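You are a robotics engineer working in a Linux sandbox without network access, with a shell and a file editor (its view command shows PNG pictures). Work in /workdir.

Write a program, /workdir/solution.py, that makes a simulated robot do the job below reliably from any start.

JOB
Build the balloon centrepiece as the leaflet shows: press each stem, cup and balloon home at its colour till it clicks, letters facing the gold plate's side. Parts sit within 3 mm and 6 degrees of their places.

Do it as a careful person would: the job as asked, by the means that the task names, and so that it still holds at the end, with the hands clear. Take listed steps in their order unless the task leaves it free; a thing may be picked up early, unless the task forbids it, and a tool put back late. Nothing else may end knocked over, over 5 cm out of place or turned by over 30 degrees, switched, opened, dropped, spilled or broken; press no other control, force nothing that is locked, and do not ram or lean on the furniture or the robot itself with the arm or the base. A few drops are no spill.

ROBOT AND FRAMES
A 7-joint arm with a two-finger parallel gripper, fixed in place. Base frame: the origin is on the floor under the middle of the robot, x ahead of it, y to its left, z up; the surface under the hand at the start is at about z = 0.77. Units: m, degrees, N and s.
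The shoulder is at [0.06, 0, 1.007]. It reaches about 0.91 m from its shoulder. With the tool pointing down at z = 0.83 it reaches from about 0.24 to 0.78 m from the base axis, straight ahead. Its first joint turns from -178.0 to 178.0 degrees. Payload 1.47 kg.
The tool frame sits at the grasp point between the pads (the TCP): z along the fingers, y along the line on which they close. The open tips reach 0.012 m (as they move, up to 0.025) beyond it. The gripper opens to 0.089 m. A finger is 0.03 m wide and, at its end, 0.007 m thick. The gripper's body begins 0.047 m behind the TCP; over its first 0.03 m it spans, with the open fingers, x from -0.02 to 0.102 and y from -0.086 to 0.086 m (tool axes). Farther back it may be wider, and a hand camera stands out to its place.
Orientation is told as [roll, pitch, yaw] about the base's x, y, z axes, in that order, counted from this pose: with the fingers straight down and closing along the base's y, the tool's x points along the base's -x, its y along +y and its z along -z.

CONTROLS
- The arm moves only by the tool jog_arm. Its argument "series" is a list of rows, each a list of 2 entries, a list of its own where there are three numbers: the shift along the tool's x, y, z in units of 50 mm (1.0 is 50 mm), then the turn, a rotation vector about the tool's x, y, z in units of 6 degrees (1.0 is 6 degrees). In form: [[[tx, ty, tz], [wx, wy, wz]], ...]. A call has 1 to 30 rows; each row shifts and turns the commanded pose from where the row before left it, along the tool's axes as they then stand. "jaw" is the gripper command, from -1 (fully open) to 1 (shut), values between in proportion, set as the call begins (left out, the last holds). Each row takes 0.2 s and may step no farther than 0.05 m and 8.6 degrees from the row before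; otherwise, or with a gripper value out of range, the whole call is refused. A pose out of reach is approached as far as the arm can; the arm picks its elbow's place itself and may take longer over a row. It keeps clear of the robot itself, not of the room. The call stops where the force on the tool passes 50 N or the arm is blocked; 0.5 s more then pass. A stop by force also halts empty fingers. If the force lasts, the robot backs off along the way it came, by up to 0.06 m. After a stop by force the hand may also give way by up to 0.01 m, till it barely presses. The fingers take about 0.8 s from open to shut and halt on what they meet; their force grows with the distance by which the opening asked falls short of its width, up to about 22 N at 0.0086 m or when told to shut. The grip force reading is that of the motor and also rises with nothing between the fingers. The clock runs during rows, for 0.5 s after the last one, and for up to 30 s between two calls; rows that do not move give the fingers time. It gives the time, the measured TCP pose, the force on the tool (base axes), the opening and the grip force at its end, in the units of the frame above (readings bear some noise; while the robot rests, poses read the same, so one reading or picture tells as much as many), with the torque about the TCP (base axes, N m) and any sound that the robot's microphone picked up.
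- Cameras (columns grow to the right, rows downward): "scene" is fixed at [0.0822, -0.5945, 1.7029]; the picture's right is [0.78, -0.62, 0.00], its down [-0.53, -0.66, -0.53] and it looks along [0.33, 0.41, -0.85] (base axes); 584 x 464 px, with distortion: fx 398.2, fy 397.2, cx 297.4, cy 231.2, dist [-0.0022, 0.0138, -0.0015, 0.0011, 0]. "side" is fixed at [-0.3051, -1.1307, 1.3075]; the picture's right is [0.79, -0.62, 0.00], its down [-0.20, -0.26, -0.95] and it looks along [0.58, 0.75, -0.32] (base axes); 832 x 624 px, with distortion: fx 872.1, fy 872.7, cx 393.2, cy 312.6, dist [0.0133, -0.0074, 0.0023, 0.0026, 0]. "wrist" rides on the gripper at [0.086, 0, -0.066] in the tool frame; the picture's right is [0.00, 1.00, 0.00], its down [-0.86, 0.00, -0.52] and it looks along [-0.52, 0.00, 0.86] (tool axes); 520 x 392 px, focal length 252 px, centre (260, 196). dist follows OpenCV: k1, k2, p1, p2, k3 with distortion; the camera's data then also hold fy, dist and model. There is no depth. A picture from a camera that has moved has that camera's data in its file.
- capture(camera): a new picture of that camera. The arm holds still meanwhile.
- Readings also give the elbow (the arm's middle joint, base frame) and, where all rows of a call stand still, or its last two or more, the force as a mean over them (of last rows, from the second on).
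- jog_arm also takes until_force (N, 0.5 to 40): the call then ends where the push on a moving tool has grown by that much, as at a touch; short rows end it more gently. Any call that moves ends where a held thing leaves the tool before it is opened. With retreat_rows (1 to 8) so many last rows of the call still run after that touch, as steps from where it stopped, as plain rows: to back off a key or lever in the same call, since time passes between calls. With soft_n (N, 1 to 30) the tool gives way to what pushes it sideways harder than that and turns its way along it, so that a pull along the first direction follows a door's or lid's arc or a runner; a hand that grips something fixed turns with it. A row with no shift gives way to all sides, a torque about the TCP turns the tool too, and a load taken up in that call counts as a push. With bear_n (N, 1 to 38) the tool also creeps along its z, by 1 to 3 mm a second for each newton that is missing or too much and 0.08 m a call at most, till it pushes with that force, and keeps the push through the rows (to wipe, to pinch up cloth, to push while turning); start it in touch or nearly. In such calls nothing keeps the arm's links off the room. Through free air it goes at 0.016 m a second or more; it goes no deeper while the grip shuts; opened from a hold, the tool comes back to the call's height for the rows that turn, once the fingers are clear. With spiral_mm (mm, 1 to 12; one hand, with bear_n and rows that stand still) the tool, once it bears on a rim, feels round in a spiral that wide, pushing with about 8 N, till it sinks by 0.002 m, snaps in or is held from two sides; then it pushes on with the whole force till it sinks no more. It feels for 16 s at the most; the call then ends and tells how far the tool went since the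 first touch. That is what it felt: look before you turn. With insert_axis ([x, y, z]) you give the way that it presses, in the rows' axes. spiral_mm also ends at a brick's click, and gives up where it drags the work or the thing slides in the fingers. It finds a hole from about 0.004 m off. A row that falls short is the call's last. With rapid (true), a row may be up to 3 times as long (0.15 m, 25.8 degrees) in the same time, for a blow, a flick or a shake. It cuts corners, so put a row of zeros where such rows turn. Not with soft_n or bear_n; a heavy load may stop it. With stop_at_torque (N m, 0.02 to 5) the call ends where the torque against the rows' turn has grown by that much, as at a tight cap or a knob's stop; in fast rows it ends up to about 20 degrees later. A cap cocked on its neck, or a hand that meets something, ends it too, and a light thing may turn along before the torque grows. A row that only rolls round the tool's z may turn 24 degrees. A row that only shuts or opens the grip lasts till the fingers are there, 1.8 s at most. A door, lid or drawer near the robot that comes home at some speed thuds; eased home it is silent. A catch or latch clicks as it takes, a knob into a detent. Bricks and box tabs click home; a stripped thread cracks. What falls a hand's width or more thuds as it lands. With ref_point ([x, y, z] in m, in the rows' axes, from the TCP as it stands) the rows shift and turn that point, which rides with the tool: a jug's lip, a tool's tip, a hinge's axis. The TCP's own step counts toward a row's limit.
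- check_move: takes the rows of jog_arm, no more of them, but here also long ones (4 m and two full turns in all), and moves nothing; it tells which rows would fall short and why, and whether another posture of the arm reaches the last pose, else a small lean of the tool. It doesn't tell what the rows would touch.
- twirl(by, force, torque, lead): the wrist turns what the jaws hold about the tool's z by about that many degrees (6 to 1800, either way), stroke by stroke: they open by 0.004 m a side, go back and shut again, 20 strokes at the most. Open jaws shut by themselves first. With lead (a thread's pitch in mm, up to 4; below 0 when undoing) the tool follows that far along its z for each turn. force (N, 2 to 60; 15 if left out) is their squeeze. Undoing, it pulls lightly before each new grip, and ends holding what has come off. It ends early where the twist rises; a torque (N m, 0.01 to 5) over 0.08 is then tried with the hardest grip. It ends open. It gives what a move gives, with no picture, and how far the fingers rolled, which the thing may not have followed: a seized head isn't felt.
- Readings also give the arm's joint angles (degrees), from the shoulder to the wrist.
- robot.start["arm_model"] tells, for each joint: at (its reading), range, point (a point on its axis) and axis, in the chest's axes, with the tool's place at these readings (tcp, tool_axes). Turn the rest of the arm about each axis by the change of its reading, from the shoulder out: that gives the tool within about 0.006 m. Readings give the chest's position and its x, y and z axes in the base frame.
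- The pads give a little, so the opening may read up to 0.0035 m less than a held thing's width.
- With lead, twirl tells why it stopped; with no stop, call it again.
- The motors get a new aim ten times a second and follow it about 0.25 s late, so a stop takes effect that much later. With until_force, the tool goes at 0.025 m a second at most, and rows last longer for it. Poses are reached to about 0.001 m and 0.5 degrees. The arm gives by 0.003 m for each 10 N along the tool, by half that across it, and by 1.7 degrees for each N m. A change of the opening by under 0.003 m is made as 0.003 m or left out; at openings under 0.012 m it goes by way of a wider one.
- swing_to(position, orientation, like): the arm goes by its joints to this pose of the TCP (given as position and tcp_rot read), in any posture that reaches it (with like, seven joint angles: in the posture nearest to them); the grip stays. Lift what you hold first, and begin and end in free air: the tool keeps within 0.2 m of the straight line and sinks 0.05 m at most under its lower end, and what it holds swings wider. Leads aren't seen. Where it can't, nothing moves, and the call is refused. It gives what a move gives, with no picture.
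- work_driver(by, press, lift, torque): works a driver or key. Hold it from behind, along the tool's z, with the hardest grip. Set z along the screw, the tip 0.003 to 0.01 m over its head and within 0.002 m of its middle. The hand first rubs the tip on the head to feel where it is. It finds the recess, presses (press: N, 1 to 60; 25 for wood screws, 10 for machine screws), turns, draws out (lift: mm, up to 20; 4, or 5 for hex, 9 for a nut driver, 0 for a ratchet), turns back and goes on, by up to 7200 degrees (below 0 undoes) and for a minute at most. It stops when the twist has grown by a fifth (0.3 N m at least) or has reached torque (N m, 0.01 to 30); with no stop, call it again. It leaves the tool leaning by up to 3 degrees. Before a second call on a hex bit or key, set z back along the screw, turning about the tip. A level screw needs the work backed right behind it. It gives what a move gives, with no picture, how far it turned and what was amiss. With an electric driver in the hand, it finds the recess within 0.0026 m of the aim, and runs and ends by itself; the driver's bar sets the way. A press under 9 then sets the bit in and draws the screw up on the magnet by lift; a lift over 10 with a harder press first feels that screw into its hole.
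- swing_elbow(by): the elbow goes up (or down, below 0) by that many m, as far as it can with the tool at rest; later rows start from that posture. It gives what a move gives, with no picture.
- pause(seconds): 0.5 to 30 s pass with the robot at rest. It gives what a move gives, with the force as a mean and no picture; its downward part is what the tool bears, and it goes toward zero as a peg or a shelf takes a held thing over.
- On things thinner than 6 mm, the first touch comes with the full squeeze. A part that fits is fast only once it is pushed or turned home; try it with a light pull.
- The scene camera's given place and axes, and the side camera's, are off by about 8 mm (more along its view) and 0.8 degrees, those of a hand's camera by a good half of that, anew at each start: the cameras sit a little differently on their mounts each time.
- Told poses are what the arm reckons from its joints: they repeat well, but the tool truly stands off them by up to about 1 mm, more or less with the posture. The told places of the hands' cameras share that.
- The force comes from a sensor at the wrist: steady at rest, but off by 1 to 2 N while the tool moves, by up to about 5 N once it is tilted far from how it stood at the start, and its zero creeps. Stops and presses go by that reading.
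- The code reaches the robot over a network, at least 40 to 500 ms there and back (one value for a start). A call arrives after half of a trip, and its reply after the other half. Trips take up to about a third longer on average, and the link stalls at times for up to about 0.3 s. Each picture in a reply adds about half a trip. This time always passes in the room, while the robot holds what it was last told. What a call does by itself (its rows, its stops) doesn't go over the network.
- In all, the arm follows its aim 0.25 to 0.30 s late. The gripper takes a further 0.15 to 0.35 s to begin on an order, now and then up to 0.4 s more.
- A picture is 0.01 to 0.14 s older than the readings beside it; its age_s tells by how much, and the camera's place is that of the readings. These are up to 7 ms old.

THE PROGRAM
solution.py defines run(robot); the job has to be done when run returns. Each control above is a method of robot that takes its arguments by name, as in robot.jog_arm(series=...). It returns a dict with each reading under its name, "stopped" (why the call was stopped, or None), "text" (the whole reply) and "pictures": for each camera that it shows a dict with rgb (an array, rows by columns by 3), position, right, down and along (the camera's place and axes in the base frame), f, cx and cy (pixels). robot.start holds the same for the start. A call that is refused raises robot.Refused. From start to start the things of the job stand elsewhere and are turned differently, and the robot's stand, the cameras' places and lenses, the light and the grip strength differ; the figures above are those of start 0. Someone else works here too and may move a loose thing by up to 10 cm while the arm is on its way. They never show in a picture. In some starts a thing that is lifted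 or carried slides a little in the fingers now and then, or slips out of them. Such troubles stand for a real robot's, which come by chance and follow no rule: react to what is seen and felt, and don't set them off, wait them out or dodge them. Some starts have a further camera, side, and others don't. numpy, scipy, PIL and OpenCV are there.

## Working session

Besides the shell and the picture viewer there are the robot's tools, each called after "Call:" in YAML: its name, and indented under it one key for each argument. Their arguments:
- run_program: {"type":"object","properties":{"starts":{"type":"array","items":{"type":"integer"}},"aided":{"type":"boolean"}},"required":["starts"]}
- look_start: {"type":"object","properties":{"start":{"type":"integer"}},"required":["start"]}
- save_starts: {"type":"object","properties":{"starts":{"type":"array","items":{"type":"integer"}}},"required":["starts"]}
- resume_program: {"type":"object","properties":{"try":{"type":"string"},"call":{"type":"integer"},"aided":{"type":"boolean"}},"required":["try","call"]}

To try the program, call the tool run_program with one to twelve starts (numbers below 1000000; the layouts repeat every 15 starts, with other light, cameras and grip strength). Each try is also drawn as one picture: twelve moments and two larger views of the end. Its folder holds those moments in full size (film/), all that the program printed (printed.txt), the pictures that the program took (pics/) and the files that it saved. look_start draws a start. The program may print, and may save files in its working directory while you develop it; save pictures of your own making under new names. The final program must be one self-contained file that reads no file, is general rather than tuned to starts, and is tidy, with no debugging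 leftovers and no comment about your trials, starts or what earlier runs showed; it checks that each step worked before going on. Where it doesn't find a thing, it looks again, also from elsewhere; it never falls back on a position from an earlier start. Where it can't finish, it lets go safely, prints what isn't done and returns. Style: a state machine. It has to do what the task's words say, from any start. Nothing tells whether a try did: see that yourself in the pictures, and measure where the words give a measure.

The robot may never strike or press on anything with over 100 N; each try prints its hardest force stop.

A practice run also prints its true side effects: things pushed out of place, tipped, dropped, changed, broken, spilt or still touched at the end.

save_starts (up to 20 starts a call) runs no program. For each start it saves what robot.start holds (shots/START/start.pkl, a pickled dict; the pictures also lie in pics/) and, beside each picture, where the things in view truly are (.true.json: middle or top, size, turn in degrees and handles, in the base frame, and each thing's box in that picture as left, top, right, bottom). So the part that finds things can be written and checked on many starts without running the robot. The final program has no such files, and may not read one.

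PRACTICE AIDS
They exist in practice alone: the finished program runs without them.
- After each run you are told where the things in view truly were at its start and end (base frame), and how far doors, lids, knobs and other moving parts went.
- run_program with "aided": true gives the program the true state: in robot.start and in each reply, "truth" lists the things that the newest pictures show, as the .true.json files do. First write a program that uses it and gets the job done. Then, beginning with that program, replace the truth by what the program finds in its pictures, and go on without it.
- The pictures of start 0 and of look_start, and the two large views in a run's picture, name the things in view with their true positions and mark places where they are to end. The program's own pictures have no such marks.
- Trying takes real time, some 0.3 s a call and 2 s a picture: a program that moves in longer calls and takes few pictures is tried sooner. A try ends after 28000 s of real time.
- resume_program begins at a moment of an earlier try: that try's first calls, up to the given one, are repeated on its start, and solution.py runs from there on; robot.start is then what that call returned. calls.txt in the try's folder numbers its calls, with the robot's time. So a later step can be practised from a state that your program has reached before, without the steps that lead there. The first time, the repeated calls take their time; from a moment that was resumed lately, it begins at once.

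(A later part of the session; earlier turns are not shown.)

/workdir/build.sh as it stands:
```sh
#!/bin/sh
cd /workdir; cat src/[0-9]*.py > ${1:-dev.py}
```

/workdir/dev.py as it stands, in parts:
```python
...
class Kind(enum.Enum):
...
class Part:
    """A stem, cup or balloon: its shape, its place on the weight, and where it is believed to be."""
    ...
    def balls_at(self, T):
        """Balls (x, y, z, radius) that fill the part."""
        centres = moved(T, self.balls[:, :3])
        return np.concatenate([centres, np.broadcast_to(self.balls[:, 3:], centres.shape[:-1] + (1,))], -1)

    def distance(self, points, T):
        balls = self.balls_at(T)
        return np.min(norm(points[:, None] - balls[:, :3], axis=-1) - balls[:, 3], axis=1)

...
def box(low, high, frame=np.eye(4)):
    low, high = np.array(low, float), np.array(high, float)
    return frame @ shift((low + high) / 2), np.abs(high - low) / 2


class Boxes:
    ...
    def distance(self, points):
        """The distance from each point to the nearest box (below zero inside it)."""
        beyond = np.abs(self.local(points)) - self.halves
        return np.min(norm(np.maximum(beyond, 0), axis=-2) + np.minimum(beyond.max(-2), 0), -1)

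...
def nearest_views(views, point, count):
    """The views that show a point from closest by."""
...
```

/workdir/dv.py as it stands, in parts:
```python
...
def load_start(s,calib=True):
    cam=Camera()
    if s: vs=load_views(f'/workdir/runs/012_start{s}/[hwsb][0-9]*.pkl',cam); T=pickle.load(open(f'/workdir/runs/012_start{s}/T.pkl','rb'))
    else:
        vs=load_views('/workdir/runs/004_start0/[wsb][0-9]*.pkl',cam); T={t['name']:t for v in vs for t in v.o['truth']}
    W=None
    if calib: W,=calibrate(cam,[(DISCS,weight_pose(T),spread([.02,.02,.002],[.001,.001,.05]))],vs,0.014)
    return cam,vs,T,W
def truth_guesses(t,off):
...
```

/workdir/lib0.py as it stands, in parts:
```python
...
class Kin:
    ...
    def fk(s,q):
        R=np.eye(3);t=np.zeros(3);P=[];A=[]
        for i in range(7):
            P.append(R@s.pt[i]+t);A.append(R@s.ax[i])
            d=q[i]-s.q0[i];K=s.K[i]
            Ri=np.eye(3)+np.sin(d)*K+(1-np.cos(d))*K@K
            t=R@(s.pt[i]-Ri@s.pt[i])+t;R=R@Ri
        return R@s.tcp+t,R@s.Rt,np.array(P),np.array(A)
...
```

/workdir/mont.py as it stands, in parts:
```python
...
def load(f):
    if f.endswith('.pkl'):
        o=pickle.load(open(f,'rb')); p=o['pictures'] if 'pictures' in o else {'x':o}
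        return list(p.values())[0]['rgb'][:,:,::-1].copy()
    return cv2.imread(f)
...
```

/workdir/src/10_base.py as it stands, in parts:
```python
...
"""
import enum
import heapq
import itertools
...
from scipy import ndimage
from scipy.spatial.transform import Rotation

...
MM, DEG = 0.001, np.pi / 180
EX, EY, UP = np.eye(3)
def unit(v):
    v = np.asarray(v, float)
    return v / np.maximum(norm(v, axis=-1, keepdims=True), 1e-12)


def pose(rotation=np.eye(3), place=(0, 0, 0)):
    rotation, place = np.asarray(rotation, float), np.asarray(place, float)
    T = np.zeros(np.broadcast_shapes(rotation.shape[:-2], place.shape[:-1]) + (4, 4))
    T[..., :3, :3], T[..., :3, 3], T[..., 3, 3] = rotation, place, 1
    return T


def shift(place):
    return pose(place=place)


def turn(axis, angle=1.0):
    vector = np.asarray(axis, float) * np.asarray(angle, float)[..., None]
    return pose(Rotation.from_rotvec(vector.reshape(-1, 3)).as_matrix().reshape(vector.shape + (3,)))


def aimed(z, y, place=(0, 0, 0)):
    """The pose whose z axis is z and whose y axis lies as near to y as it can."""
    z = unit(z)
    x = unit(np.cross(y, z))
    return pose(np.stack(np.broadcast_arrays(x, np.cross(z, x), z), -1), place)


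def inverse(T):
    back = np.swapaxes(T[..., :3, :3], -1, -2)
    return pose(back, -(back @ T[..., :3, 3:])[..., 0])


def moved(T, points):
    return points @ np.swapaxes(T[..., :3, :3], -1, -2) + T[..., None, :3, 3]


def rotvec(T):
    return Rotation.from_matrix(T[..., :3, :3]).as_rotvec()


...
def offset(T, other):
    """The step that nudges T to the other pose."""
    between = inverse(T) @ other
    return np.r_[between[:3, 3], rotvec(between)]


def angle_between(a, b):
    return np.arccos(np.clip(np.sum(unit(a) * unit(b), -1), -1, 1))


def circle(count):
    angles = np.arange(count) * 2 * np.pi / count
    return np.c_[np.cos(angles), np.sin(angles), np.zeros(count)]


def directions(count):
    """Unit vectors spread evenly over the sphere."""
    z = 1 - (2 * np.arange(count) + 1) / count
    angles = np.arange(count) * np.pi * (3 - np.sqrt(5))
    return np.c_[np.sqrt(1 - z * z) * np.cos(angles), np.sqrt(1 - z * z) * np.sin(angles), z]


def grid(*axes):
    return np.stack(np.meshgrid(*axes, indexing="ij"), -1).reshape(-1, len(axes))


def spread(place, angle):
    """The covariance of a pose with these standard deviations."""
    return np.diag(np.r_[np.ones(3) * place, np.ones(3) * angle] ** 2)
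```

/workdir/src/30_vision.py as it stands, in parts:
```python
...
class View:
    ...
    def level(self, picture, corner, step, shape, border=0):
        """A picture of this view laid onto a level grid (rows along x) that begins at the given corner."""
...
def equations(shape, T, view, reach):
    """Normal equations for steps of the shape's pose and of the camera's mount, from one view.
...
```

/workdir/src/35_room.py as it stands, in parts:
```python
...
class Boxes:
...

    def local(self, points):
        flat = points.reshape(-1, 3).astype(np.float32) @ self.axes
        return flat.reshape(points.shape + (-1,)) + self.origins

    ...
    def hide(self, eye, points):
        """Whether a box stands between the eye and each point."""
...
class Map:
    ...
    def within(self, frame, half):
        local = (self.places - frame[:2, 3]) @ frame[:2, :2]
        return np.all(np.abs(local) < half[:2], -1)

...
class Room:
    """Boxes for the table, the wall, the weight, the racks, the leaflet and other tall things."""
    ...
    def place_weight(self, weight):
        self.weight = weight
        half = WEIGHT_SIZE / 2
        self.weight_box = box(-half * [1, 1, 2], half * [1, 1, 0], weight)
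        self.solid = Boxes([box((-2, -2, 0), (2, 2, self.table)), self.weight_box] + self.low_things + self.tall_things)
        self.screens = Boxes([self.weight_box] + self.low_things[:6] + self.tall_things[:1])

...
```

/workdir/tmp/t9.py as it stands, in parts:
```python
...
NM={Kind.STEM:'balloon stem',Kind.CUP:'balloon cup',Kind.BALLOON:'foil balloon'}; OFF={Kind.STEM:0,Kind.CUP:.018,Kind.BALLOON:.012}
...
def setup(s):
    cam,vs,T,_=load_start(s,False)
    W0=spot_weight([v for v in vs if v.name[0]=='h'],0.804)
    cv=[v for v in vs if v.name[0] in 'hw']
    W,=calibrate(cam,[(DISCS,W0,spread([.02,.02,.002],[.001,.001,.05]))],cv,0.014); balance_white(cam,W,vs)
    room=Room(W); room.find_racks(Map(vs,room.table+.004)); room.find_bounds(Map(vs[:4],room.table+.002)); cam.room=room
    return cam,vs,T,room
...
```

```bash
cd /workdir && cat > src/45_arm.py <<'E'


# ---------------------------------------------------------------------------------------------------
# The robot
# ---------------------------------------------------------------------------------------------------

WIDE_OPEN = 0.0889
TOOL_DOWN = turn(EY, np.pi)
STILL = [[0, 0, 0], [0, 0, 0]]


class Setback(Exception):
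    """A step did not go as planned."""


def fingertip(width):
    """How far the fingertips reach beyond the TCP."""
    return np.sqrt(0.055 ** 2 - (width / 2 - 0.009) ** 2) - 0.0299


def edge_points(T, half, spacing):
    """Points along the edges of a box."""
    points = grid(*(np.linspace(-1, 1, int(2 * size / spacing) + 2) for size in half))
    return moved(T, points[np.sum(np.abs(points) == 1, 1) > 1] * half)


@functools.lru_cache(None)
class Gripper:
    """The hand at one opening, in the tool's frame: boxes for one half of it, and points on the whole."""

    def __init__(self, width):
        tip, inner = fingertip(width), width / 2
        finger = [box((-0.015, inner, tip - 0.042), (0.015, inner + 0.007, tip)),
                  box((-0.015, -0.006, -0.06), (0.015, 0, 0), shift([0, inner + 0.007, tip]) @ turn(EX, 25 * DEG)),
                  box((-0.015, inner + 0.004, tip - 0.07), (0.015, inner + 0.02, tip - 0.028))]
        linkage = box((-0.02, inner + 0.003, -0.1), (0.02, inner + 0.042, tip - 0.05))
        body = [box((-0.024, -0.05, -0.075), (0.024, 0.05, -0.047)), box((-0.04, -0.052, -0.16), (0.04, 0.052, -0.07)),
                box((-0.051, -0.03, -0.125), (-0.03, 0.03, -0.078)), box((0, -0.012, -0.13), (0.09, 0.012, -0.06)),
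                box((0.068, -0.015, -0.085), (0.104, 0.015, -0.047))]
        self.boxes = Boxes(finger + [linkage] + body)
        depths = np.array([0, 0.004, 0.008, 0.013, 0.02, 0.03, 0.042])
        side = [grid(np.linspace(-0.015, 0.015, 6), [inner, inner + 0.007], [tip])]
        side += [grid([-0.015, 0.015], [inner, inner + 0.007 + depth * 0.467], [tip - depth]) for depth in depths[1:]]
        side = np.vstack(side)
        self.fingers = [corners * [1, sign, 1] for corners in (side, edge_points(*linkage, 1)) for sign in (1, -1)]
        self.points = np.vstack(self.fingers + [edge_points(*piece, 0.05) for piece in body])

    def gap(self, tools, balls):
        """The least distance between the hand, at each of these poses, and some balls."""
        local = moved(inverse(tools), balls[:, :3])
        local[..., 1] = np.abs(local[..., 1])
        return np.min(self.boxes.distance(local) - balls[:, 3], -1, initial=1)


class Arm:
    """The arm's kinematics, for many postures at once."""

    SEEDS = np.radians([[0, 0, 0, 90, 0, 70, 0], [0, 0, 0, 90, 70, 60, 0], [0, 0, 0, 90, -70, 60, 0],
                        [0, 0, 0, 50, 0, -30, 0]])
    RADII = np.array([0.07, 0.07, 0.07, 0.075, 0.075, 0.065, 0.075, 0.055, 0.046, 0.046])

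    def __init__(self, start):
        model, chest = start["arm_model"], pose(np.transpose(start["chest axes"]), start["chest position"])
        self.at = np.radians(model["at"])
        self.low, self.high = np.radians(model["range"]).T
        self.points, self.axes = moved(chest, np.array(model["point"])), unit(model["axis"]) @ chest[:3, :3].T
        self.tool = chest @ aimed(model["tool_axes"][2], model["tool_axes"][1], model["tcp"])
        self.twists = np.zeros((7, 4, 4))
        self.twists[:, :3, :3] = np.cross(np.eye(3), self.axes[:, None])
        self.twists[:, :3, 3] = np.cross(self.points, self.axes)

    def chain(self, q):
        """The tool's pose, and each joint's place and axis."""
        angles = (q - self.at)[..., None, None]
        steps = np.eye(4) + np.sin(angles) * self.twists + (1 - np.cos(angles)) * (self.twists @ self.twists)
        links = np.stack(list(itertools.accumulate(np.moveaxis(steps, -3, 0), np.matmul)), -3)
        points = moved(links, self.points[:, None])[..., 0, :]
        return links[..., -1, :, :] @ self.tool, points, (links[..., :3, :3] @ self.axes[..., None])[..., 0]

    def linearise(self, q, targets):
        tools, points, axes = self.chain(q)
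        error = np.c_[targets[:, :3, 3] - tools[:, :3, 3], 0.3 * rotvec(targets @ inverse(tools))]
        return np.concatenate([np.cross(axes, tools[:, None, :3, 3] - points), 0.3 * axes], -1), error

    def solve(self, targets, q, rounds=12, easing=0):
        """Postures near to q that reach the targets, and whether they do.  The first rounds ease the joints."""
        for index in range(rounds):
            columns, error = self.linearise(q, targets)
            limits = np.maximum(self.low + 0.4 - q, 0) + np.minimum(self.high - 0.4 - q, 0)
            wish = (0.5 * limits - q * [0, 0, 0.3, 0, 0.05, 0, 0]) * (index < easing)
            error -= (wish[:, None] @ columns)[:, 0]
            damping = 1e-4 + 0.05 * np.sum(error ** 2, 1)[:, None, None]
            step = wish + (columns @ np.linalg.solve(columns.swapaxes(1, 2) @ columns + damping * np.eye(6),
                                                     error[..., None]))[..., 0]
            step *= 0.5 / np.maximum(np.abs(step).max(1, keepdims=True), 0.5)
            q = np.clip(q + step, self.low + 4 * DEG, self.high - 4 * DEG)
        return q, norm(self.linearise(q, targets)[1], axis=1) < 0.3 * MM

    def seeds(self, targets):
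        """Postures, for each target, from which to solve for it."""
        q = np.tile(self.SEEDS, (len(targets), 1, 1))
        wrists = targets[:, :3, 3] - 0.2 * targets[:, :3, 2] - self.points[0]
        q[..., 0] = np.arctan2(wrists[:, 1], wrists[:, 0])[:, None]
        left = inverse(self.chain(q)[0]) @ targets[:, None]
        q[..., 6] = np.arctan2(left[..., 1, 0] - left[..., 0, 1], left[..., 0, 0] + left[..., 1, 1])
        return q

    def body(self, q):
        """The tool's pose, the middles of balls that fill the arm, and how far the arm is from itself."""
        tools, points, _ = self.chain(q)
        shoulder, elbow, wrist = points[:, 1], points[:, 3], points[:, 5]
        hand = moved(tools, np.array([[0, 0, -0.245], [0, 0, -0.2], [0, 0, -0.16], [0, 0, -0.09], [0.07, 0, -0.07], [0, 0, 0]]))
        arm = np.stack([shoulder + (elbow - shoulder) * share for share in (0.35, 0.7, 1)]
                       + [elbow + (wrist - elbow) * share for share in (0.25, 0.5, 0.75, 1)], 1)
        trunk = np.concatenate([shoulder[:, None] - np.outer([0, 0.1, 0.2], UP), arm[:, :1]], 1)
        far = np.concatenate([arm[:, -1:], hand], 1)
        own = norm(far[:, :, None] - trunk[:, None], axis=-1).min((1, 2)) - 0.14
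        return tools, np.concatenate([arm, hand[:, :3]], 1), own

    def strain(self, q, targets):
        """A cost for being near to a joint's limit or a singular posture, or for having the elbow aside."""
        least = np.linalg.svd(self.linearise(q, targets)[0], compute_uv=False)[:, -1]
        margins = np.minimum(q - self.low, self.high - q)
        return (np.sum(np.maximum(1 - margins / (20 * DEG), 0) ** 2, 1) + 3 * np.maximum(1 - least / 0.08, 0) ** 2
                + 0.15 * q[:, 2] ** 2 + 0.03 * q[:, 4] ** 2)


class Hand:
    """Commands the robot and keeps its latest readings."""

    def __init__(self, robot):
        self.robot = robot
        self.clicks = 0
        self.read(robot.start)

    def read(self, reply):
        self.pose = pose(Rotation.from_euler("xyz", reply["tcp_rot"], degrees=True).as_matrix(),
                         reply["position"]) @ TOOL_DOWN
        self.joints, self.width = np.radians(reply["joint angles"]), reply["width"]
        self.force, self.stopped = np.array(reply["force"]), reply["stopped"]
        self.clicks += any(word in str(reply.get("heard")) for word in ("snap", "click"))

    def jaws(self, width):
        self.read(self.robot.jog_arm(series=[STILL], jaw=float(np.clip(1 - 2 * width / WIDE_OPEN, -1, 1))))

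    def glide(self, target, stride=0.025, **options):
        """Moves the tool along a straight line, until something stops it; tells how far short it ends."""
        step = offset(self.pose, target)
        count = int(np.clip(np.ceil(max(norm(step[:3]) / stride, norm(step[3:]) / (5 * DEG))), 1, 28))
        step /= count
        rows = [[(step[:3] @ turn(step[3:], row)[:3, :3] / 0.05).tolist(), (step[3:] / (6 * DEG)).tolist()]
                for row in range(count)]
        self.read(self.robot.jog_arm(series=rows + [STILL, STILL], **options))
        return norm(self.pose[:3, 3] - target[:3, 3])

    def settle(self, target, **options):
        """Brings the tool to a free pose exactly."""
        for _ in range(3):
            miss = self.glide(target, **options)
            if self.stopped or miss < 0.4 * MM:
                break
        if miss > 3 * MM:
            raise Setback(f"the hand ended {miss / MM:.0f} mm short ({self.stopped})")

    def swing(self, target, joints):
        angles = Rotation.from_matrix((target @ TOOL_DOWN)[:3, :3]).as_euler("xyz", degrees=True)
        self.read(self.robot.swing_to(position=target[:3, 3].tolist(), orientation=angles.tolist(),
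                                      like=np.degrees(joints).tolist()))
        if self.stopped:
            raise Setback(f"a swing was stopped ({self.stopped})")

    def picture(self):
        return self.robot.capture(camera="wrist")["pictures"]["wrist"]
E
sed -i 's/^import heapq$/import functools\nimport heapq/' src/10_base.py && ./build.sh && cat > tmp/t20.py <<'E'
import sys; sys.path.insert(0,'/workdir')
from dv import *
st=pickle.load(open('/workdir/shots/0/start.pkl','rb')); arm=Arm(st)
print(arm.chain(arm.at[None])[0][0]); print(len(Gripper(0.02).points))
import lib0
k=lib0.Kin(st); q=np.array([.3,.2,.4,1.3,.5,.9,1.]); print(k.fk(q)[0],arm.chain(q[None])[0][0,:3,3])
rng=np.random.default_rng(0); N=400
z=unit(rng.normal(size=(N,3))*[.7,.7,.1]-UP); T=aimed(z,rng.normal(size=(N,3)),rng.uniform([.3,-.45,.78],[.7,.45,1.0],(N,3)))
for rounds,eas in((16,10),(22,16),(30,24),(60,50)):
    t=time.time(); s=arm.seeds(T); TT=np.repeat(T,4,0); q,ok=arm.solve(TT,s.reshape(-1,7),rounds,eas); c=np.where(ok,arm.strain(q,TT),9).reshape(N,4)
    print(rounds,time.time()-t,ok.reshape(N,4).any(1).mean(),ok.reshape(N,4).mean(0),np.percentile(c.min(1),[10,50,75,85]),np.bincount(c.argmin(1)))
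best=q.reshape(N,4,7)[np.arange(N),c.argmin(1)]; good=c.min(1)<9
print(np.percentile(np.linalg.svd(arm.linearise(best[good],T[good])[0],compute_uv=False)[:,-1],[5,25,50,75]))
print(np.percentile(arm.body(best[good])[2],[1,5,25,50]))
E
python3 tmp/t20.py
```

```text
[[-1.   -0.   -0.    0.41]
 [-0.    1.   -0.    0.28]
 [ 0.   -0.   -1.    1.12]
 [ 0.    0.    0.    1.  ]]
164
[0.54 0.46 1.29] [0.54 0.46 1.29]
16 0.1312849521636963 0.8225 [0.77 0.72 0.74 0.48] [0.   0.03 0.54 9.  ] [224  80  68  28]
22 0.15827059745788574 0.8225 [0.77 0.73 0.75 0.49] [0.   0.03 0.57 9.  ] [205  89  81  25]
30 0.1963789463043213 0.8225 [0.77 0.73 0.75 0.49] [0.   0.03 0.59 9.  ] [188  97  90  25]
60 0.3856520652770996 0.8225 [0.77 0.74 0.76 0.49] [0.   0.03 0.59 9.  ] [134 116 115  35]
[0.04 0.08 0.1  0.12]
[0.05 0.09 0.18 0.24]
```

```bash
cd /workdir && cat > src/50_plan.py <<'E'


# ---------------------------------------------------------------------------------------------------
# Choosing grasps, postures and paths
# ---------------------------------------------------------------------------------------------------

BACK, RISE = 0.07, 0.035
SPINS = turn(UP, np.arange(24) * 15 * DEG)


def backed(tools, distance=BACK):
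    return tools @ shift(-UP * distance)


def raised(tools, height=RISE):
    return shift(UP * height) @ tools


def short_of(value, enough):
    """A cost that is 0 where the value is enough and 1 where it is zero."""
    return np.maximum(1 - value / enough, 0) ** 2


def leaning(tilts):
    """Tool orientations that point down, lean by these degrees about the closing line, and face either way."""
    tilts = np.array(tilts) * DEG
    return np.vstack([aimed(np.c_[np.sin(tilts), 0 * tilts, -np.cos(tilts)], side * EY) for side in (1, -1)])


@dataclasses.dataclass
class Grasp:
    """The tool's pose and the pads' contact, both in the part's frame, with the part's width there."""
    tool: np.ndarray
    contact: np.ndarray
    width: float
    opening: float


class Grasps:
    """The ways to hold a part at one width: a table of orientations by places on the part and the pads."""

    def __init__(self, part, width, opening, turns, shaft=None, bias=0.0):
        self.width, self.opening, self.turns = width, opening, turns
        if shaft is None:
            spots = grid([0], [0, -8, 8], [6, 9, 13, 18]) * MM
        else:
            spots = grid(np.unique(np.clip(shaft[1] - np.array([4, 9, 14, 19, 26, 45, 70]) * MM, shaft[0], 1)),
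                         np.array([0, -10, 10]) * MM, np.array([3, 4.5, 6, 8, 11, 16]) * MM)
        height, across, depth = spots.T
        self.contacts = shift(np.outer(height, UP)) @ turns[:, None]
        self.tools = self.contacts @ shift(np.c_[across, 0 * depth, depth - fingertip(width)])
        if shaft is None:
            weakness = 2 * short_of(np.minimum(depth - 1.5 * MM, 0.015 - np.abs(across)), 0.012)
        else:
            line = moved(inverse(self.tools), np.outer(np.arange(*shaft, MM), UP))
            inward = fingertip(width) - line[..., 2]
            length = np.sum((np.abs(line[..., 0]) < 0.0145) & (inward > 2 * MM) & (inward < 0.038), -1) * MM
            weakness = np.where(length > 4 * MM, 2 * short_of(length, 0.024) + 2 * (height - part.foot), np.inf)
        self.cost = bias + weakness + 0.4 * (1 + turns[:, None, 2, 2]) + 0.3 * (1 - np.abs(turns[:, None, 2, 1] - 1) % 1) * 0
        if part.kind is Kind.BALLOON:
            peg_hidden = unit(moved(self.tools, CAMERA[None, :3, 3])[..., 0, :])[..., 2] > 0.25
            self.cost += 0.6 * peg_hidden * (width < 0.05) + 0.6 * np.abs(turns[:, None, 2, 1])
        fits = Gripper(width).gap(self.tools, part.balls) > -0.6 * MM
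        for distance in (0, 0.012, 0.03):
            fits &= Gripper(opening).gap(backed(self.tools, distance), part.balls) > 1.5 * MM
        self.cost[~fits] = np.inf

    def grasp(self, way, spot):
        return Grasp(self.tools[way, spot], self.contacts[way, spot], self.width, self.opening)


@functools.lru_cache(None)
def grasps_of(part):
    tilts = leaning([0, 15, 30, 40, 50, 60, 70, 80, 90])
    if part.kind is Kind.STEM:
        return [Grasps(part, 0.010, 0.022, tilts, (part.foot + 0.022, part.top - 0.001))]
    if part.kind is Kind.CUP:
        return [Grasps(part, 0.0176, 0.031, tilts, (part.foot + 0.001, -0.011)), Grasps(part, 0.0284, 0.039, tilts, bias=0.6)]
    edgewise = turn(EY, np.arange(-45, 46, 15) * DEG)[:, None] @ turn(UP, np.pi / 2) @ leaning(range(0, 91, 15))
    return [Grasps(part, 0.036, 0.048, tilts), Grasps(part, 0.0842, WIDE_OPEN, edgewise.reshape(-1, 4, 4), bias=0.4)]


class Planner:
    def __init__(self, arm, room, parts):
        self.arm, self.room, self.parts = arm, room, parts
        self.random = np.random.default_rng(0)

    def balls(self, *without):
        return np.vstack([self.room.knobs] + [part.balls_at(part.pose) for part in self.parts
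                                              if part.pose is not None and part not in without])

    def gaps(self, tools, width, balls, load=None):
        """How far the hand, with a load of balls, stays from the room and from other balls, up to 3 cm."""
        gripper, found = Gripper(width), [np.zeros((0, 2))]
        own = np.c_[gripper.points, np.zeros(len(gripper.points))]
        own = own if load is None else np.vstack([own, load])
        for batch in (tools[first:first + 128] for first in range(0, len(tools), 128)):
            points = moved(batch, own[:, :3])
            low, high = points.min((0, 1)) - 0.05, points.max((0, 1)) + 0.05
            near = balls[np.all((balls[:, :3] > low) & (balls[:, :3] < high), 1)]
            gap = gripper.gap(batch, near)
            if load is not None and len(near):
                between = cdist(points[:, -len(load):].reshape(-1, 3), near[:, :3]) - near[:, 3]
                gap = np.minimum(gap, np.min(between.min(1).reshape(len(batch), -1) - load[:, 3], 1))
            found.append(np.c_[np.min(self.room.solid.within(low, high).distance(points) - own[:, 3], 1), gap])
        return np.minimum(np.vstack(found), 0.03).T

    def arm_gap(self, q, balls):
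        _, centres, own = self.arm.body(q)
        gaps = np.minimum(self.room.solid.distance(centres),
                          cdist(centres.reshape(-1, 3), balls[::4, :3]).min(1, initial=1).reshape(centres.shape[:2]) - 0.02)
        return np.minimum(np.min(gaps - self.arm.RADII, 1), own)

    def access(self, tools, width, opening, balls):
        """The cost of coming to these poses open and leaving them upward shut, or the other way round."""
        cost = np.zeros(len(tools))
        steps = [(tools, opening, 0), (tools, width, 0)] + [(backed(tools, d), opening, d) for d in (0.01, 0.025, 0.045, BACK)]
        for poses, size, away in steps + [(raised(tools, d), width, d) for d in (0.015, RISE)]:
            left = np.isfinite(cost)
            room, parts = self.gaps(poses[left], size, balls) - away * 0.06
            squeeze = 0.5 * short_of(room, 3 * MM) + 1.5 * short_of(parts, 6 * MM)
            cost[left] = np.maximum(cost[left], np.where((room > 0.7 * MM) & (parts > 0), squeeze, np.inf))
        return cost

    def postures(self, tools, balls, near=None):
        """For each pose, the best posture and its cost."""
        seeds = self.arm.seeds(tools)
        if near is not None:
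            seeds = np.concatenate([seeds, np.tile(near, (len(tools), 1, 1))], 1)
        targets = np.repeat(tools, seeds.shape[1], 0)
        q, reached = self.arm.solve(targets, seeds.reshape(-1, 7), 16, 10)
        cost, gap = np.full(len(q), np.inf), self.arm_gap(q[reached], balls)
        cost[reached] = np.where(gap > 5 * MM, self.arm.strain(q[reached], targets[reached]) + short_of(gap, 0.04), np.inf)
        if near is not None:
            cost += 0.05 * norm(q - near, axis=1)
        best = np.arange(len(tools)) * seeds.shape[1] + cost.reshape(seeds.shape[:2]).argmin(1)
        return q[best], cost[best]

    def reach(self, tools, balls, near=None):
        """The cost of reaching each pose, and the postures backed off from it and raised above it."""
        cost, ends = np.full(len(tools), np.inf), np.zeros((2, len(tools), 7))
        chosen = np.flatnonzero(tools[:, 2, 2] < 0.05)
        if len(chosen):
            q, cost[chosen] = self.postures(tools[chosen], balls, near)
            for end, targets in zip(ends, (backed(tools[chosen]), raised(tools[chosen]))):
                end[chosen], reached = self.arm.solve(targets, q, 6)
                reached &= (np.abs(end[chosen] - q).max(1) < 40 * DEG) & (self.arm_gap(end[chosen], balls) > 5 * MM)
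                cost[chosen] += np.where(reached, 0.3 * self.arm.strain(end[chosen], targets), np.inf)
        return cost, ends[0], ends[1]

    def best(self, tools, cost, width, opening, balls, near):
        """The index of the best of these poses with its backed and raised postures, or None."""
        cost = cost + self.access(tools, width, opening, balls)
        order = np.argsort(cost)[:np.isfinite(cost).sum()]
        for batch in (order[first:first + 80] for first in range(0, len(order), 80)):
            strain, back, up = self.reach(tools[batch], balls, near)
            index = np.argmin(cost[batch] + strain)
            if np.isfinite(strain[index]):
                return batch[index], back[index], up[index]
        return None

    def seats(self, part):
        """The poses in which a part may be set in, and the cost of having to turn it afterwards."""
        askew = np.abs(SPINS[:, 0, 1]) * (part.kind is Kind.BALLOON)
        return self.room.weight @ part.home @ SPINS, np.where(askew > 0.01, 0.7 + askew, 0)

    def pick(self, part, near, direct=True, variety=0.0, without=()):
        """The best way to take a part, if direct one that can also set it in: (cost, grasp, part's pose, posture)."""
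        balls, best = self.balls(part, *without), (np.inf, None, None, None)
        rests = part.pose @ (SPINS[::12] if part.kind is Kind.BALLOON else turn(UP, upper_spin(part.pose)) @ SPINS)
        seats, askew = self.seats(part)
        for grasps in grasps_of(part):
            ways = np.flatnonzero(np.isfinite(grasps.cost).any(1))
            typical = grasps.tools[np.arange(len(grasps.cost)), grasps.cost.argmin(1)]
            tools = rests @ grasps.tools[:, :, None]
            tips = moved(tools, grid([-0.015, 0.015], np.array([-1, 1]) * (grasps.opening / 2 + 0.007),
                                     [fingertip(grasps.opening)]))
            cost = np.where(tips[..., 2].min(-1) > self.room.table, grasps.cost[..., None], np.inf)
            cost += variety * self.random.random((len(typical), 1, len(rests)))
            way, rest = np.nonzero(np.isfinite(cost).any(1) & (tools[:, 0, :, 2, 2] < -0.3))
            taking, setting = np.full(cost.shape[::2], np.inf), np.zeros((len(typical), len(seats)))
            taking[way, rest] = self.reach(tools[way, cost[way, :, rest].argmin(1), rest], balls)[0]
            ways = np.flatnonzero(np.isfinite(taking).any(1))
            if direct and len(ways):
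                poses = (seats @ typical[ways, None]).reshape(-1, 4, 4)
                setting[ways] = self.reach(poses, balls)[0].reshape(len(ways), -1) + askew
            cost += taking[:, None]
            bound = cost.min(2) + setting.min(1)[:, None]
            order = np.argsort(bound, None)[:np.isfinite(bound).sum()]
            for batch in (order[first:first + 24] for first in range(0, len(order), 24)):
                way, spot = np.unravel_index(batch, bound.shape)
                if bound[way[0], spot[0]] > best[0] - 0.1:
                    break
                first, second = cost[way, spot], setting[way]
                left = first + second.min(1)[:, None] < best[0]
                first[left] += self.access(tools[way, spot][left], grasps.width, grasps.opening, balls)
                first[~left] = np.inf
                if direct:
                    left = second + first.min(1)[:, None] < best[0]
                    poses = seats @ grasps.tools[way, spot][:, None]
                    second[left] += self.access(poses[left], grasps.width, grasps.opening, balls)
                    second[~left] = np.inf
                total = first.min(1) + second.min(1)
                index = total.argmin()
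                if total[index] < best[0]:
                    grasp, rest = grasps.grasp(way[index], spot[index]), rests[first[index].argmin()]
                    strain, back, _ = self.reach((rest @ grasp.tool)[None], balls, near)
                    if np.isfinite(strain[0]):
                        best = (total[index], grasp, rest, back[0])
        return best

    def setting(self, part, grasp, near):
        """The pose at which to set a held part in, and the posture above it; or None."""
        seats, askew = self.seats(part)
        found = self.best(seats @ grasp.tool, askew, grasp.width, grasp.opening, self.balls(part), near)
        return found and (seats[found[0]], found[2])

    def parking(self, part, grasp, near):
        """A pose in which a held part lies on free table with its top toward the robot, and the posture above it."""
        room, balls = self.room, self.balls(part)
        spots = grid(room.front + np.arange(0.08, 0.4, 0.02), np.arange(room.right + 0.1, room.left, 0.02), [room.table])
        free = np.minimum(Boxes(room.solid.boxes[1:]).distance(spots), cdist(spots, balls[:, :3]).min(1))
        spot_cost = 4 * short_of(free - part.top, 0.09) + 2 * np.abs(norm(spots[:, :2], axis=1) - 0.45)
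        spots = spots[np.argsort(np.where(free > part.top + 0.015, spot_cost, np.inf))[:12:2]]
        angles = grid(np.arange(-60, 61, 7.5), np.arange(-40, 41, 10)) * DEG
        tools = turn(EY, angles[:, 0]) @ turn(EX, angles[:, 1]) @ TOOL_DOWN
        rests = tools @ inverse(grasp.tool)
        lowest = np.minimum(moved(rests, part.corners)[..., 2].min(1) - 1.5 * MM,
                            moved(tools, Gripper(grasp.opening).points)[..., 2].min(1) - 2.5 * MM)
        heights = moved(rests, part.middle[None])[:, 0, 2] - lowest
        flattest = np.argsort(heights)[:16:3]
        rests = shift(-np.c_[rests[:, :2, 3], lowest])[flattest] @ rests[flattest]
        rests = shift(spots)[:, None, None] @ SPINS[:, None] @ rests
        cost = (40 * heights[flattest] + np.sum(rests[..., :2, 2] * unit(rests[..., :2, 3]), -1)
                + 0.1 * np.arange(len(spots))[:, None, None]).ravel()
        rests = rests.reshape(-1, 4, 4)
        found = self.best(rests @ grasp.tool, cost, grasp.width, grasp.opening, balls, near)
        return found and (rests[found[0]], found[2])

    def pressing(self, part, near):
        """A pose of the tool in its lean on top of a part, the opening for it, and the backed posture; or None."""
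        opening = 0.018 if part.kind is Kind.CUP else 0.0
        turns = (SPINS[:, None] @ leaning([0, 12, 24, 36])).reshape(-1, 4, 4)
        edge = np.c_[-0.014 * np.sign(np.round(turns[:, 2, 0], 3)), np.zeros(len(turns)), np.full(len(turns), fingertip(opening))]
        tools = shift(moved(part.pose, UP[None] * part.top)) @ turns @ shift(-edge)
        cost = 0.6 * (edge[:, 0] != 0) + 3 * (1 + turns[:, 2, 2])
        found = self.best(tools, cost, opening, opening, self.balls(part), near)
        return found and (tools[found[0]], opening, found[1])

    def twisting(self, part, angle, near):
        """A grasp from which a set balloon can be turned about its peg, and the backed posture; or None."""
        grasps, balls = grasps_of(part)[0], self.balls(part)
        way, spot = np.nonzero(np.isfinite(grasps.cost) & (grasps.turns[:, None, 2, 2] < -0.7))
        tools = (part.pose @ SPINS[::12, None] @ grasps.tools[way, spot]).reshape(-1, 4, 4)
        cost = np.tile(grasps.cost[way, spot] + 6 * (1 + grasps.turns[way, 2, 2]), 2)
        for share in (0.5, 1):
            turned = part.pose @ turn(UP, angle * share) @ inverse(part.pose) @ tools
            cost += self.access(turned, grasps.width, grasps.opening, balls) / 2
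        cost += self.reach(turned, balls)[0]
        found = self.best(tools, cost, grasps.width, grasps.opening, balls, near)
        return found and (tools[found[0]], grasps, found[1])

    def viewpoint(self, target, eye, roll, near, width, load=None, without=()):
        """A posture from which the camera sees the target from about this offset, turned as asked (or any way)."""
        ways = np.vstack([unit(eye), directions(160)])
        ways = ways[(angle_between(ways, eye) < 40 * DEG) & (ways[:, 2] > 0.3)]
        balls = self.balls(*without)
        toward = balls[:, :3] - target
        along = ways @ toward.T
        in_line = (norm(toward - along[..., None] * ways[:, None], axis=-1) < balls[:, 3] + 0.01) & (along > 0.05)
        hidden = in_line.any(1) | self.room.screens.hide(target + UP * 0.005, target + ways * norm(eye))
        way, far, spin = grid(range(len(ways)), range(2), range(8)).T
        down = circle(8)[spin] @ turn(UP, np.pi + (roll or 0))[:3, :3].T
        cameras = aimed(-ways[way], down, target + ways[way] * (norm(eye) + 0.06 * far[:, None]))
        tools = cameras @ inverse(CAMERA)
        cost = 2 * angle_between(ways, eye)[way] + 1.5 * hidden[way] + 0.5 * far
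        if roll is not None:
            cost += 0.5 * np.minimum(spin, 8 - spin)
        cost[self.gaps(tools, width, balls, load).min(0) < 0.025] = np.inf
        order = np.argsort(cost)[:np.isfinite(cost).sum()]
        for batch in (order[first:first + 60] for first in range(0, len(order), 60)):
            q, strain = self.postures(tools[batch], balls, near)
            index = np.argmin(cost[batch] + 0.5 * strain + 0.1 * norm(q - near, axis=1))
            if np.isfinite(strain[index]):
                return q[index]
        return None

    def route(self, start, goal, width, load=None, without=()):
        """Postures that lead from the start to the goal by free straight moves of the joints, or None."""
        balls = self.balls(*without)

        def gap(q):
            return np.minimum(self.gaps(self.arm.chain(q)[0], width, balls, load).min(0), self.arm_gap(q, balls) + 0.01)

        def is_free(a, b):
            q = np.linspace(a, b, int(norm(b - a) / (1.5 * DEG)) + 2)
            needed = np.min([0.7 * least + 0.06 * norm(q - end, axis=1) - MM for end, least in zip(ends, tight)], 0)
            return all(np.all(gap(q[first::3]) > np.minimum(needed[first::3], 0.02)) for first in (1, 0, 2) if len(q) > first)

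        ends = np.array([start, goal])
        tight, places = gap(ends), self.arm.chain(ends)[0][:, :3, 3]
        share, lift = grid([0, 0.33, 0.67, 1], [0, 0.04, 0.1, 0.2])[1:].T[..., None]
        between = start + share * (goal - start)
        tools = self.arm.chain(between)[0]
        tools[:, :3, 3] = places[0] + share * (places[1] - places[0]) + lift * [-0.3, 0, 1]
        lifted, reached = self.arm.solve(tools, between)
        share, lean = grid([0, 0.5, 1], [-20 * DEG, -40 * DEG]).T[..., None]
        nodes = np.vstack([ends, lifted[reached], np.maximum(start + share * (goal - start) + lean * np.eye(7)[1], self.arm.low)])
        places = self.arm.chain(nodes)[0][:, :3, 3]
        lengths = cdist(places, places) + 0.1 * cdist(nodes, nodes) + 0.03
        queue, visited = [(0, 0, [0])], set()
        while queue:
            _, spent, path = heapq.heappop(queue)
            if path[-1] in visited or len(path) > 1 and not is_free(*nodes[path[-2:]]):
                continue
            if path[-1] == 1:
                return nodes[path]
            visited.add(path[-1])
            for node in set(range(len(nodes))) - visited:
                further = spent + lengths[path[-1], node]
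                heapq.heappush(queue, (further + lengths[node, 1] - 0.03, further, path + [node]))
        return None


def upper_spin(T):
    """The turn about a round part's axis that makes its y axis level."""
    return np.arctan2(T[2, 1], T[2, 0])
E
python3 - <<'E'
import re
p='/workdir/src/10_base.py'; s=open(p).read()
s=s.replace("import enum\n","import dataclasses\nimport enum\n").replace("from scipy.spatial.transform","from scipy.spatial.distance import cdist\nfrom scipy.spatial.transform"); open(p,'w').write(s)
p='/workdir/src/45_arm.py'; s=open(p).read()
s=s.replace("STILL = ","CAMERA = aimed([-0.517, 0, 0.856], [-0.856, 0, -0.517], [0.086, 0, -0.066])\nSTILL = ",1); open(p,'w').write(s)
p='/workdir/src/50_plan.py'; s=open(p).read()
s=s.replace(" + 0.3 * (1 - np.abs(turns[:, None, 2, 1] - 1) % 1) * 0",""); s=s.replace("            ways = np.flatnonzero(np.isfinite(grasps.cost).any(1))\n",""); open(p,'w').write(s)
p='/workdir/src/35_room.py'; s=open(p).read()
s=s.replace('''    def local(self, points):''','''    def within(self, low, high):
        """The first box and those that may reach between two corners."""
        beyond = np.maximum(np.abs(self.local((low + high) / 2)) - self.halves, 0)
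        extent = (np.abs(self.axes.T) @ (high - low) / 2).reshape(3, -1)
        return Boxes([self.boxes[0]] + list(itertools.compress(self.boxes[1:], np.all(beyond < extent, 0)[1:])))

    def local(self, points):''')
s=s.replace('''        self.screens = Boxes(''','''        corners = [moved(T, grid([-1, 1], [-1, 1], [1]) * half) for T, half in self.solid.boxes[1:]]
        self.knobs = np.c_[np.vstack(corners), np.full(4 * len(corners), -5 * MM)]
        self.screens = Boxes(''')
open(p,'w').write(s)
E
cat > tmp/mkworld.py <<'E'
# worlds (room + fitted part poses) for offline planner tests
import sys; sys.path.insert(0,'/workdir'); sys.path.insert(0,'/workdir/tmp')
from t9 import *
for s in map(int,sys.argv[1:]):
    cam,vs,T,room=setup(s); out={}
    for k in Kind:
        for c in range(5):
            p=Part(k,c); t=T[f'{COLOURS[c]} {NM[k]}']; near=nearest_views(vs,np.array(t['centre']),5); best=None
            gs=truth_guesses(t,OFF[k])
            gs.sort(key=lambda g:-sum(equations(p.shape,g,v,0.003)[2][2] for v in near[:3]))
            for g in gs[:3]:
                r=fit(p.shape,g,spread(.002,.1),near,.003)
                if best is None or r[2]>best[2]: best=r
            out[k.name,c]=best[0]
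    pickle.dump((room.__dict__,out),open(f'/workdir/tmp/world{s}.pkl','wb')); print(s,'ok',flush=True)
E
./build.sh; export OMP_NUM_THREADS=1; (python3 tmp/mkworld.py 1 2 4 6 & python3 tmp/mkworld.py 8 10 12 14; wait)
```

```text
1 ok
8 ok
2 ok
10 ok
4 ok
12 ok
14 ok
6 ok
```

```bash
cd /workdir && sed -i 's/np.full(4 \* len(corners), -5 \* MM)/np.zeros(4 * len(corners))/' src/35_room.py && ./build.sh && cat > tmp/t21.py <<'E'
import sys; sys.path.insert(0,'/workdir')
from dv import *
def world(s):
    d,poses=pickle.load(open(f'/workdir/tmp/world{s}.pkl','rb')); room=Room(d['weight']); room.__dict__.update(d); room.place_weight(room.weight)
    parts=[Part(k,c) for k in Kind for c in (0,4,1,3,2)]
    for p in parts: p.pose=poses[p.kind.name,p.colour]
    arm=Arm(pickle.load(open(f'/workdir/shots/{s}/start.pkl','rb')))
    return arm,room,parts
if __name__=='__main__':
  for s in map(int,sys.argv[1:]):
    arm,room,parts=world(s); pl=Planner(arm,room,parts); q=arm.at; print('start',s,room.weight[:2,3]); t00=time.time()
    for p in parts:
        t0=time.time(); c,g,rest,qb=pl.pick(p,q); t1=time.time(); line=f'{p.kind.name[0]}{p.colour} tilt{np.arccos(p.pose[2,2])/DEG:4.0f} '
        if g is None:
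            c,g,rest,qb=pl.pick(p,q,False); line+=f'INDIRECT {c:.1f} {t1-t0:.1f}s'
            if g is not None:
                pk=pl.parking(p,g,qb)
                if pk:
                    p.pose=pk[0]; line+=f' parked {pk[0][:3,3]} '; c,g,rest,qb=pl.pick(p,q)
                else: line+=' NOPARK'; g=None
        if g is None: print(line,'FAIL'); p.pose=room.weight@p.home; continue
        tool=rest@g.tool; r1=pl.route(q,qb,g.opening); _,_,up=pl.reach(tool[None],pl.balls(p),qb)
        st=pl.setting(p,g,up[0]); load=p.balls_at(inverse(g.tool)); t2=time.time()
        line+=f'c{c:.1f} w{g.width*1e3:.0f} phi{np.arccos(-g.tool[2,2])/DEG:.0f} psi{np.arcsin(g.tool[2,1])/DEG:.0f} picktilt{np.arccos(-tool[2,2])/DEG:.0f} cam{"+" if g.tool[2,0]>0 else "-"} r1:{None if r1 is None else len(r1)}'
        if st is None: print(line,'NOSET'); p.pose=room.weight@p.home; continue
        r2=pl.route(up[0],st[1],g.width,load,[p]); p.pose=st[0]; _,bk,_=pl.reach((p.pose@g.tool)[None],pl.balls(p),st[1])
        pr=pl.pressing(p,bk[0]); r3=pr and pl.route(bk[0],pr[2],g.opening); 
        if pr: q=pr[2]
        yaw=np.arcsin((inverse(room.weight)@p.pose)[0,1])/DEG
        line+=f' r2:{None if r2 is None else len(r2)} press{None if pr is None else round(np.arccos(-pr[0][2,2])/DEG)} r3:{None if r3 is None else len(r3)}'
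        if p.kind is Kind.BALLOON: line+=f' yaw{yaw:.0f} tw:{bool(pl.twisting(p,yaw*DEG,q))}'
        p.pose=room.weight@p.home
        print(line,f'{t1-t0:.1f}+{time.time()-t1:.1f}s',flush=True)
    print('total',time.time()-t00)
E
export OMP_NUM_THREADS=1; python3 tmp/t21.py 1 > tmp/o1.txt 2>&1 & python3 tmp/t21.py 2 > tmp/o2.txt 2>&1; wait; cat tmp/o1.txt tmp/o2.txt
```

```text
start 1 [ 0.45 -0.12]
Traceback (most recent call last):
  File "/workdir/tmp/t21.py", line 22, in <module>
    tool=rest@g.tool; r1=pl.route(q,qb,g.opening); _,_,up=pl.reach(tool[None],pl.balls(p),qb)
                         ~~~~~~~~^^^^^^^^^^^^^^^^
  File "/workdir/dev.py", line 1324, in route
    if path[-1] in visited or len(path) > 1 and not is_free(*nodes[path[-2:]]):
                                                    ~~~~~~~^^^^^^^^^^^^^^^^^^^
  File "/workdir/dev.py", line 1308, in is_free
    return all(np.all(gap(q[first::3]) > np.minimum(needed[first::3], 0.02)) for first in (1, 0, 2) if len(q) > first)
  File "/workdir/dev.py", line 1308, in <genexpr>
    return all(np.all(gap(q[first::3]) > np.minimum(needed[first::3], 0.02)) for first in (1, 0, 2) if len(q) > first)
                      ~~~^^^^^^^^^^^^^
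  File "/workdir/dev.py", line 1303, in gap
    return np.minimum(self.gaps(self.arm.chain(q)[0], width, balls, load).min(0), self.arm_gap(q, balls) + 0.01)
                      ~~~~~~~~~^^^^^^^^^^^^^^^^^^^^^^^^^^^^^^^^^^^^^^^^^^
  File "/workdir/dev.py", line 1112, in gaps
    gap = gripper.gap(batch, near)
  File "/workdir/dev.py", line 890, in gap
    return np.min(self.boxes.distance(local) - balls[:, 3], -1, initial=1)
                  ~~~~~~~~~~~~~~~~~~~^^^^^^^
  File "/workdir/dev.py", line 490, in distance
    beyond = np.abs(self.local(points)) - self.halves
                    ~~~~~~~~~~^^^^^^^^
  File "/workdir/dev.py", line 486, in local
    return flat.reshape(points.shape + (-1,)) + self.origins
           ~~~~~~~~~~~~^^^^^^^^^^^^^^^^^^^^^^
ValueError: cannot reshape array of size 0 into shape (19,0,3,newaxis)
start 2 [0.66 0.02]
S0 tilt  98 INDIRECT inf 0.1s FAIL
S4 tilt  94 INDIRECT inf 0.3s FAIL
Traceback (most recent call last):
  File "/workdir/tmp/t21.py", line 13, in <module>
    t0=time.time(); c,g,rest,qb=pl.pick(p,q); t1=time.time(); line=f'{p.kind.name[0]}{p.colour} tilt{np.arccos(p.pose[2,2])/DEG:4.0f} '
                                ~~~~~~~^^^^^
  File "/workdir/dev.py", line 1211, in pick
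    second[left] += self.access(poses[left], grasps.width, grasps.opening, balls)
                    ~~~~~~~~~~~^^^^^^^^^^^^^^^^^^^^^^^^^^^^^^^^^^^^^^^^^^^^^^^^^^
  File "/workdir/dev.py", line 1131, in access
    room, parts = self.gaps(poses[left], size, balls) - away * 0.06
                  ~~~~~~~~~^^^^^^^^^^^^^^^^^^^^^^^^^^
  File "/workdir/dev.py", line 1112, in gaps
    gap = gripper.gap(batch, near)
  File "/workdir/dev.py", line 890, in gap
    return np.min(self.boxes.distance(local) - balls[:, 3], -1, initial=1)
                  ~~~~~~~~~~~~~~~~~~~^^^^^^^
  File "/workdir/dev.py", line 490, in distance
    beyond = np.abs(self.local(points)) - self.halves
                    ~~~~~~~~~~^^^^^^^^
  File "/workdir/dev.py", line 486, in local
    return flat.reshape(points.shape + (-1,)) + self.origins
           ~~~~~~~~~~~~^^^^^^^^^^^^^^^^^^^^^^
ValueError: cannot reshape array of size 0 into shape (128,0,3,newaxis)
```

```bash
cd /workdir && sed -i 's/flat.reshape(points.shape + (-1,))/flat.reshape(points.shape + (len(self.boxes),))/' src/35_room.py && ./build.sh; export OMP_NUM_THREADS=1; python3 tmp/t21.py 1 4 6 8 > tmp/o1.txt 2>&1 & python3 tmp/t21.py 2 10 12 14 > tmp/o2.txt 2>&1; wait; cat tmp/o1.txt tmp/o2.txt
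```

```text
start 1 [ 0.45 -0.12]
S0 tilt   1 c0.4 w10 phi15 psi0 picktilt16 cam- r1:3 r2:3 press0 r3:2 1.0+0.3s
S4 tilt  94 INDIRECT inf 0.2s FAIL
S1 tilt   0 c0.1 w10 phi0 psi0 picktilt0 cam- r1:2 r2:3 press0 r3:2 1.0+0.2s
/workdir/tmp/t21.py:30: RuntimeWarning: invalid value encountered in arccos
  line+=f' r2:{None if r2 is None else len(r2)} press{None if pr is None else round(np.arccos(-pr[0][2,2])/DEG)} r3:{None if r3 is None else len(r3)}'
Traceback (most recent call last):
  File "/workdir/tmp/t21.py", line 30, in <module>
    line+=f' r2:{None if r2 is None else len(r2)} press{None if pr is None else round(np.arccos(-pr[0][2,2])/DEG)} r3:{None if r3 is None else len(r3)}'
                                                                                ~~~~~^^^^^^^^^^^^^^^^^^^^^^^^^^^^
ValueError: cannot convert float NaN to integer
start 2 [0.66 0.02]
S0 tilt  98 INDIRECT inf 0.1s FAIL
S4 tilt  94 INDIRECT inf 0.3s FAIL
S1 tilt   0 c0.1 w10 phi15 psi0 picktilt15 cam+ r1:2 r2:3 press0 r3:2 0.9+0.2s
S3 tilt   0 c0.1 w10 phi15 psi0 picktilt15 cam+ r1:2 r2:3 press0 r3:2 0.8+0.2s
S2 tilt   0 c0.2 w10 phi30 psi0 picktilt30 cam+ r1:2 r2:2 press0 r3:3 0.7+0.2s
C0 tilt  82 c0.8 w18 phi80 psi0 picktilt15 cam+ r1:2 r2:3 press0 r3:3 0.8+0.2s
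C4 tilt   0 c0.6 w28 phi15 psi0 picktilt15 cam+ r1:2 r2:3 press0 r3:2 1.1+0.3s
C1 tilt  91 c1.9 w28 phi90 psi0 picktilt15 cam+ r1:2 r2:4 press0 r3:3 0.3+0.3s
C3 tilt  65 c0.8 w18 phi70 psi0 picktilt15 cam+ r1:2 r2:4 press0 r3:3 0.4+0.4s
/workdir/tmp/t21.py:30: RuntimeWarning: invalid value encountered in arccos
  line+=f' r2:{None if r2 is None else len(r2)} press{None if pr is None else round(np.arccos(-pr[0][2,2])/DEG)} r3:{None if r3 is None else len(r3)}'
Traceback (most recent call last):
  File "/workdir/tmp/t21.py", line 30, in <module>
    line+=f' r2:{None if r2 is None else len(r2)} press{None if pr is None else round(np.arccos(-pr[0][2,2])/DEG)} r3:{None if r3 is None else len(r3)}'
                                                                                ~~~~~^^^^^^^^^^^^^^^^^^^^^^^^^^^^
ValueError: cannot convert float NaN to integer
```

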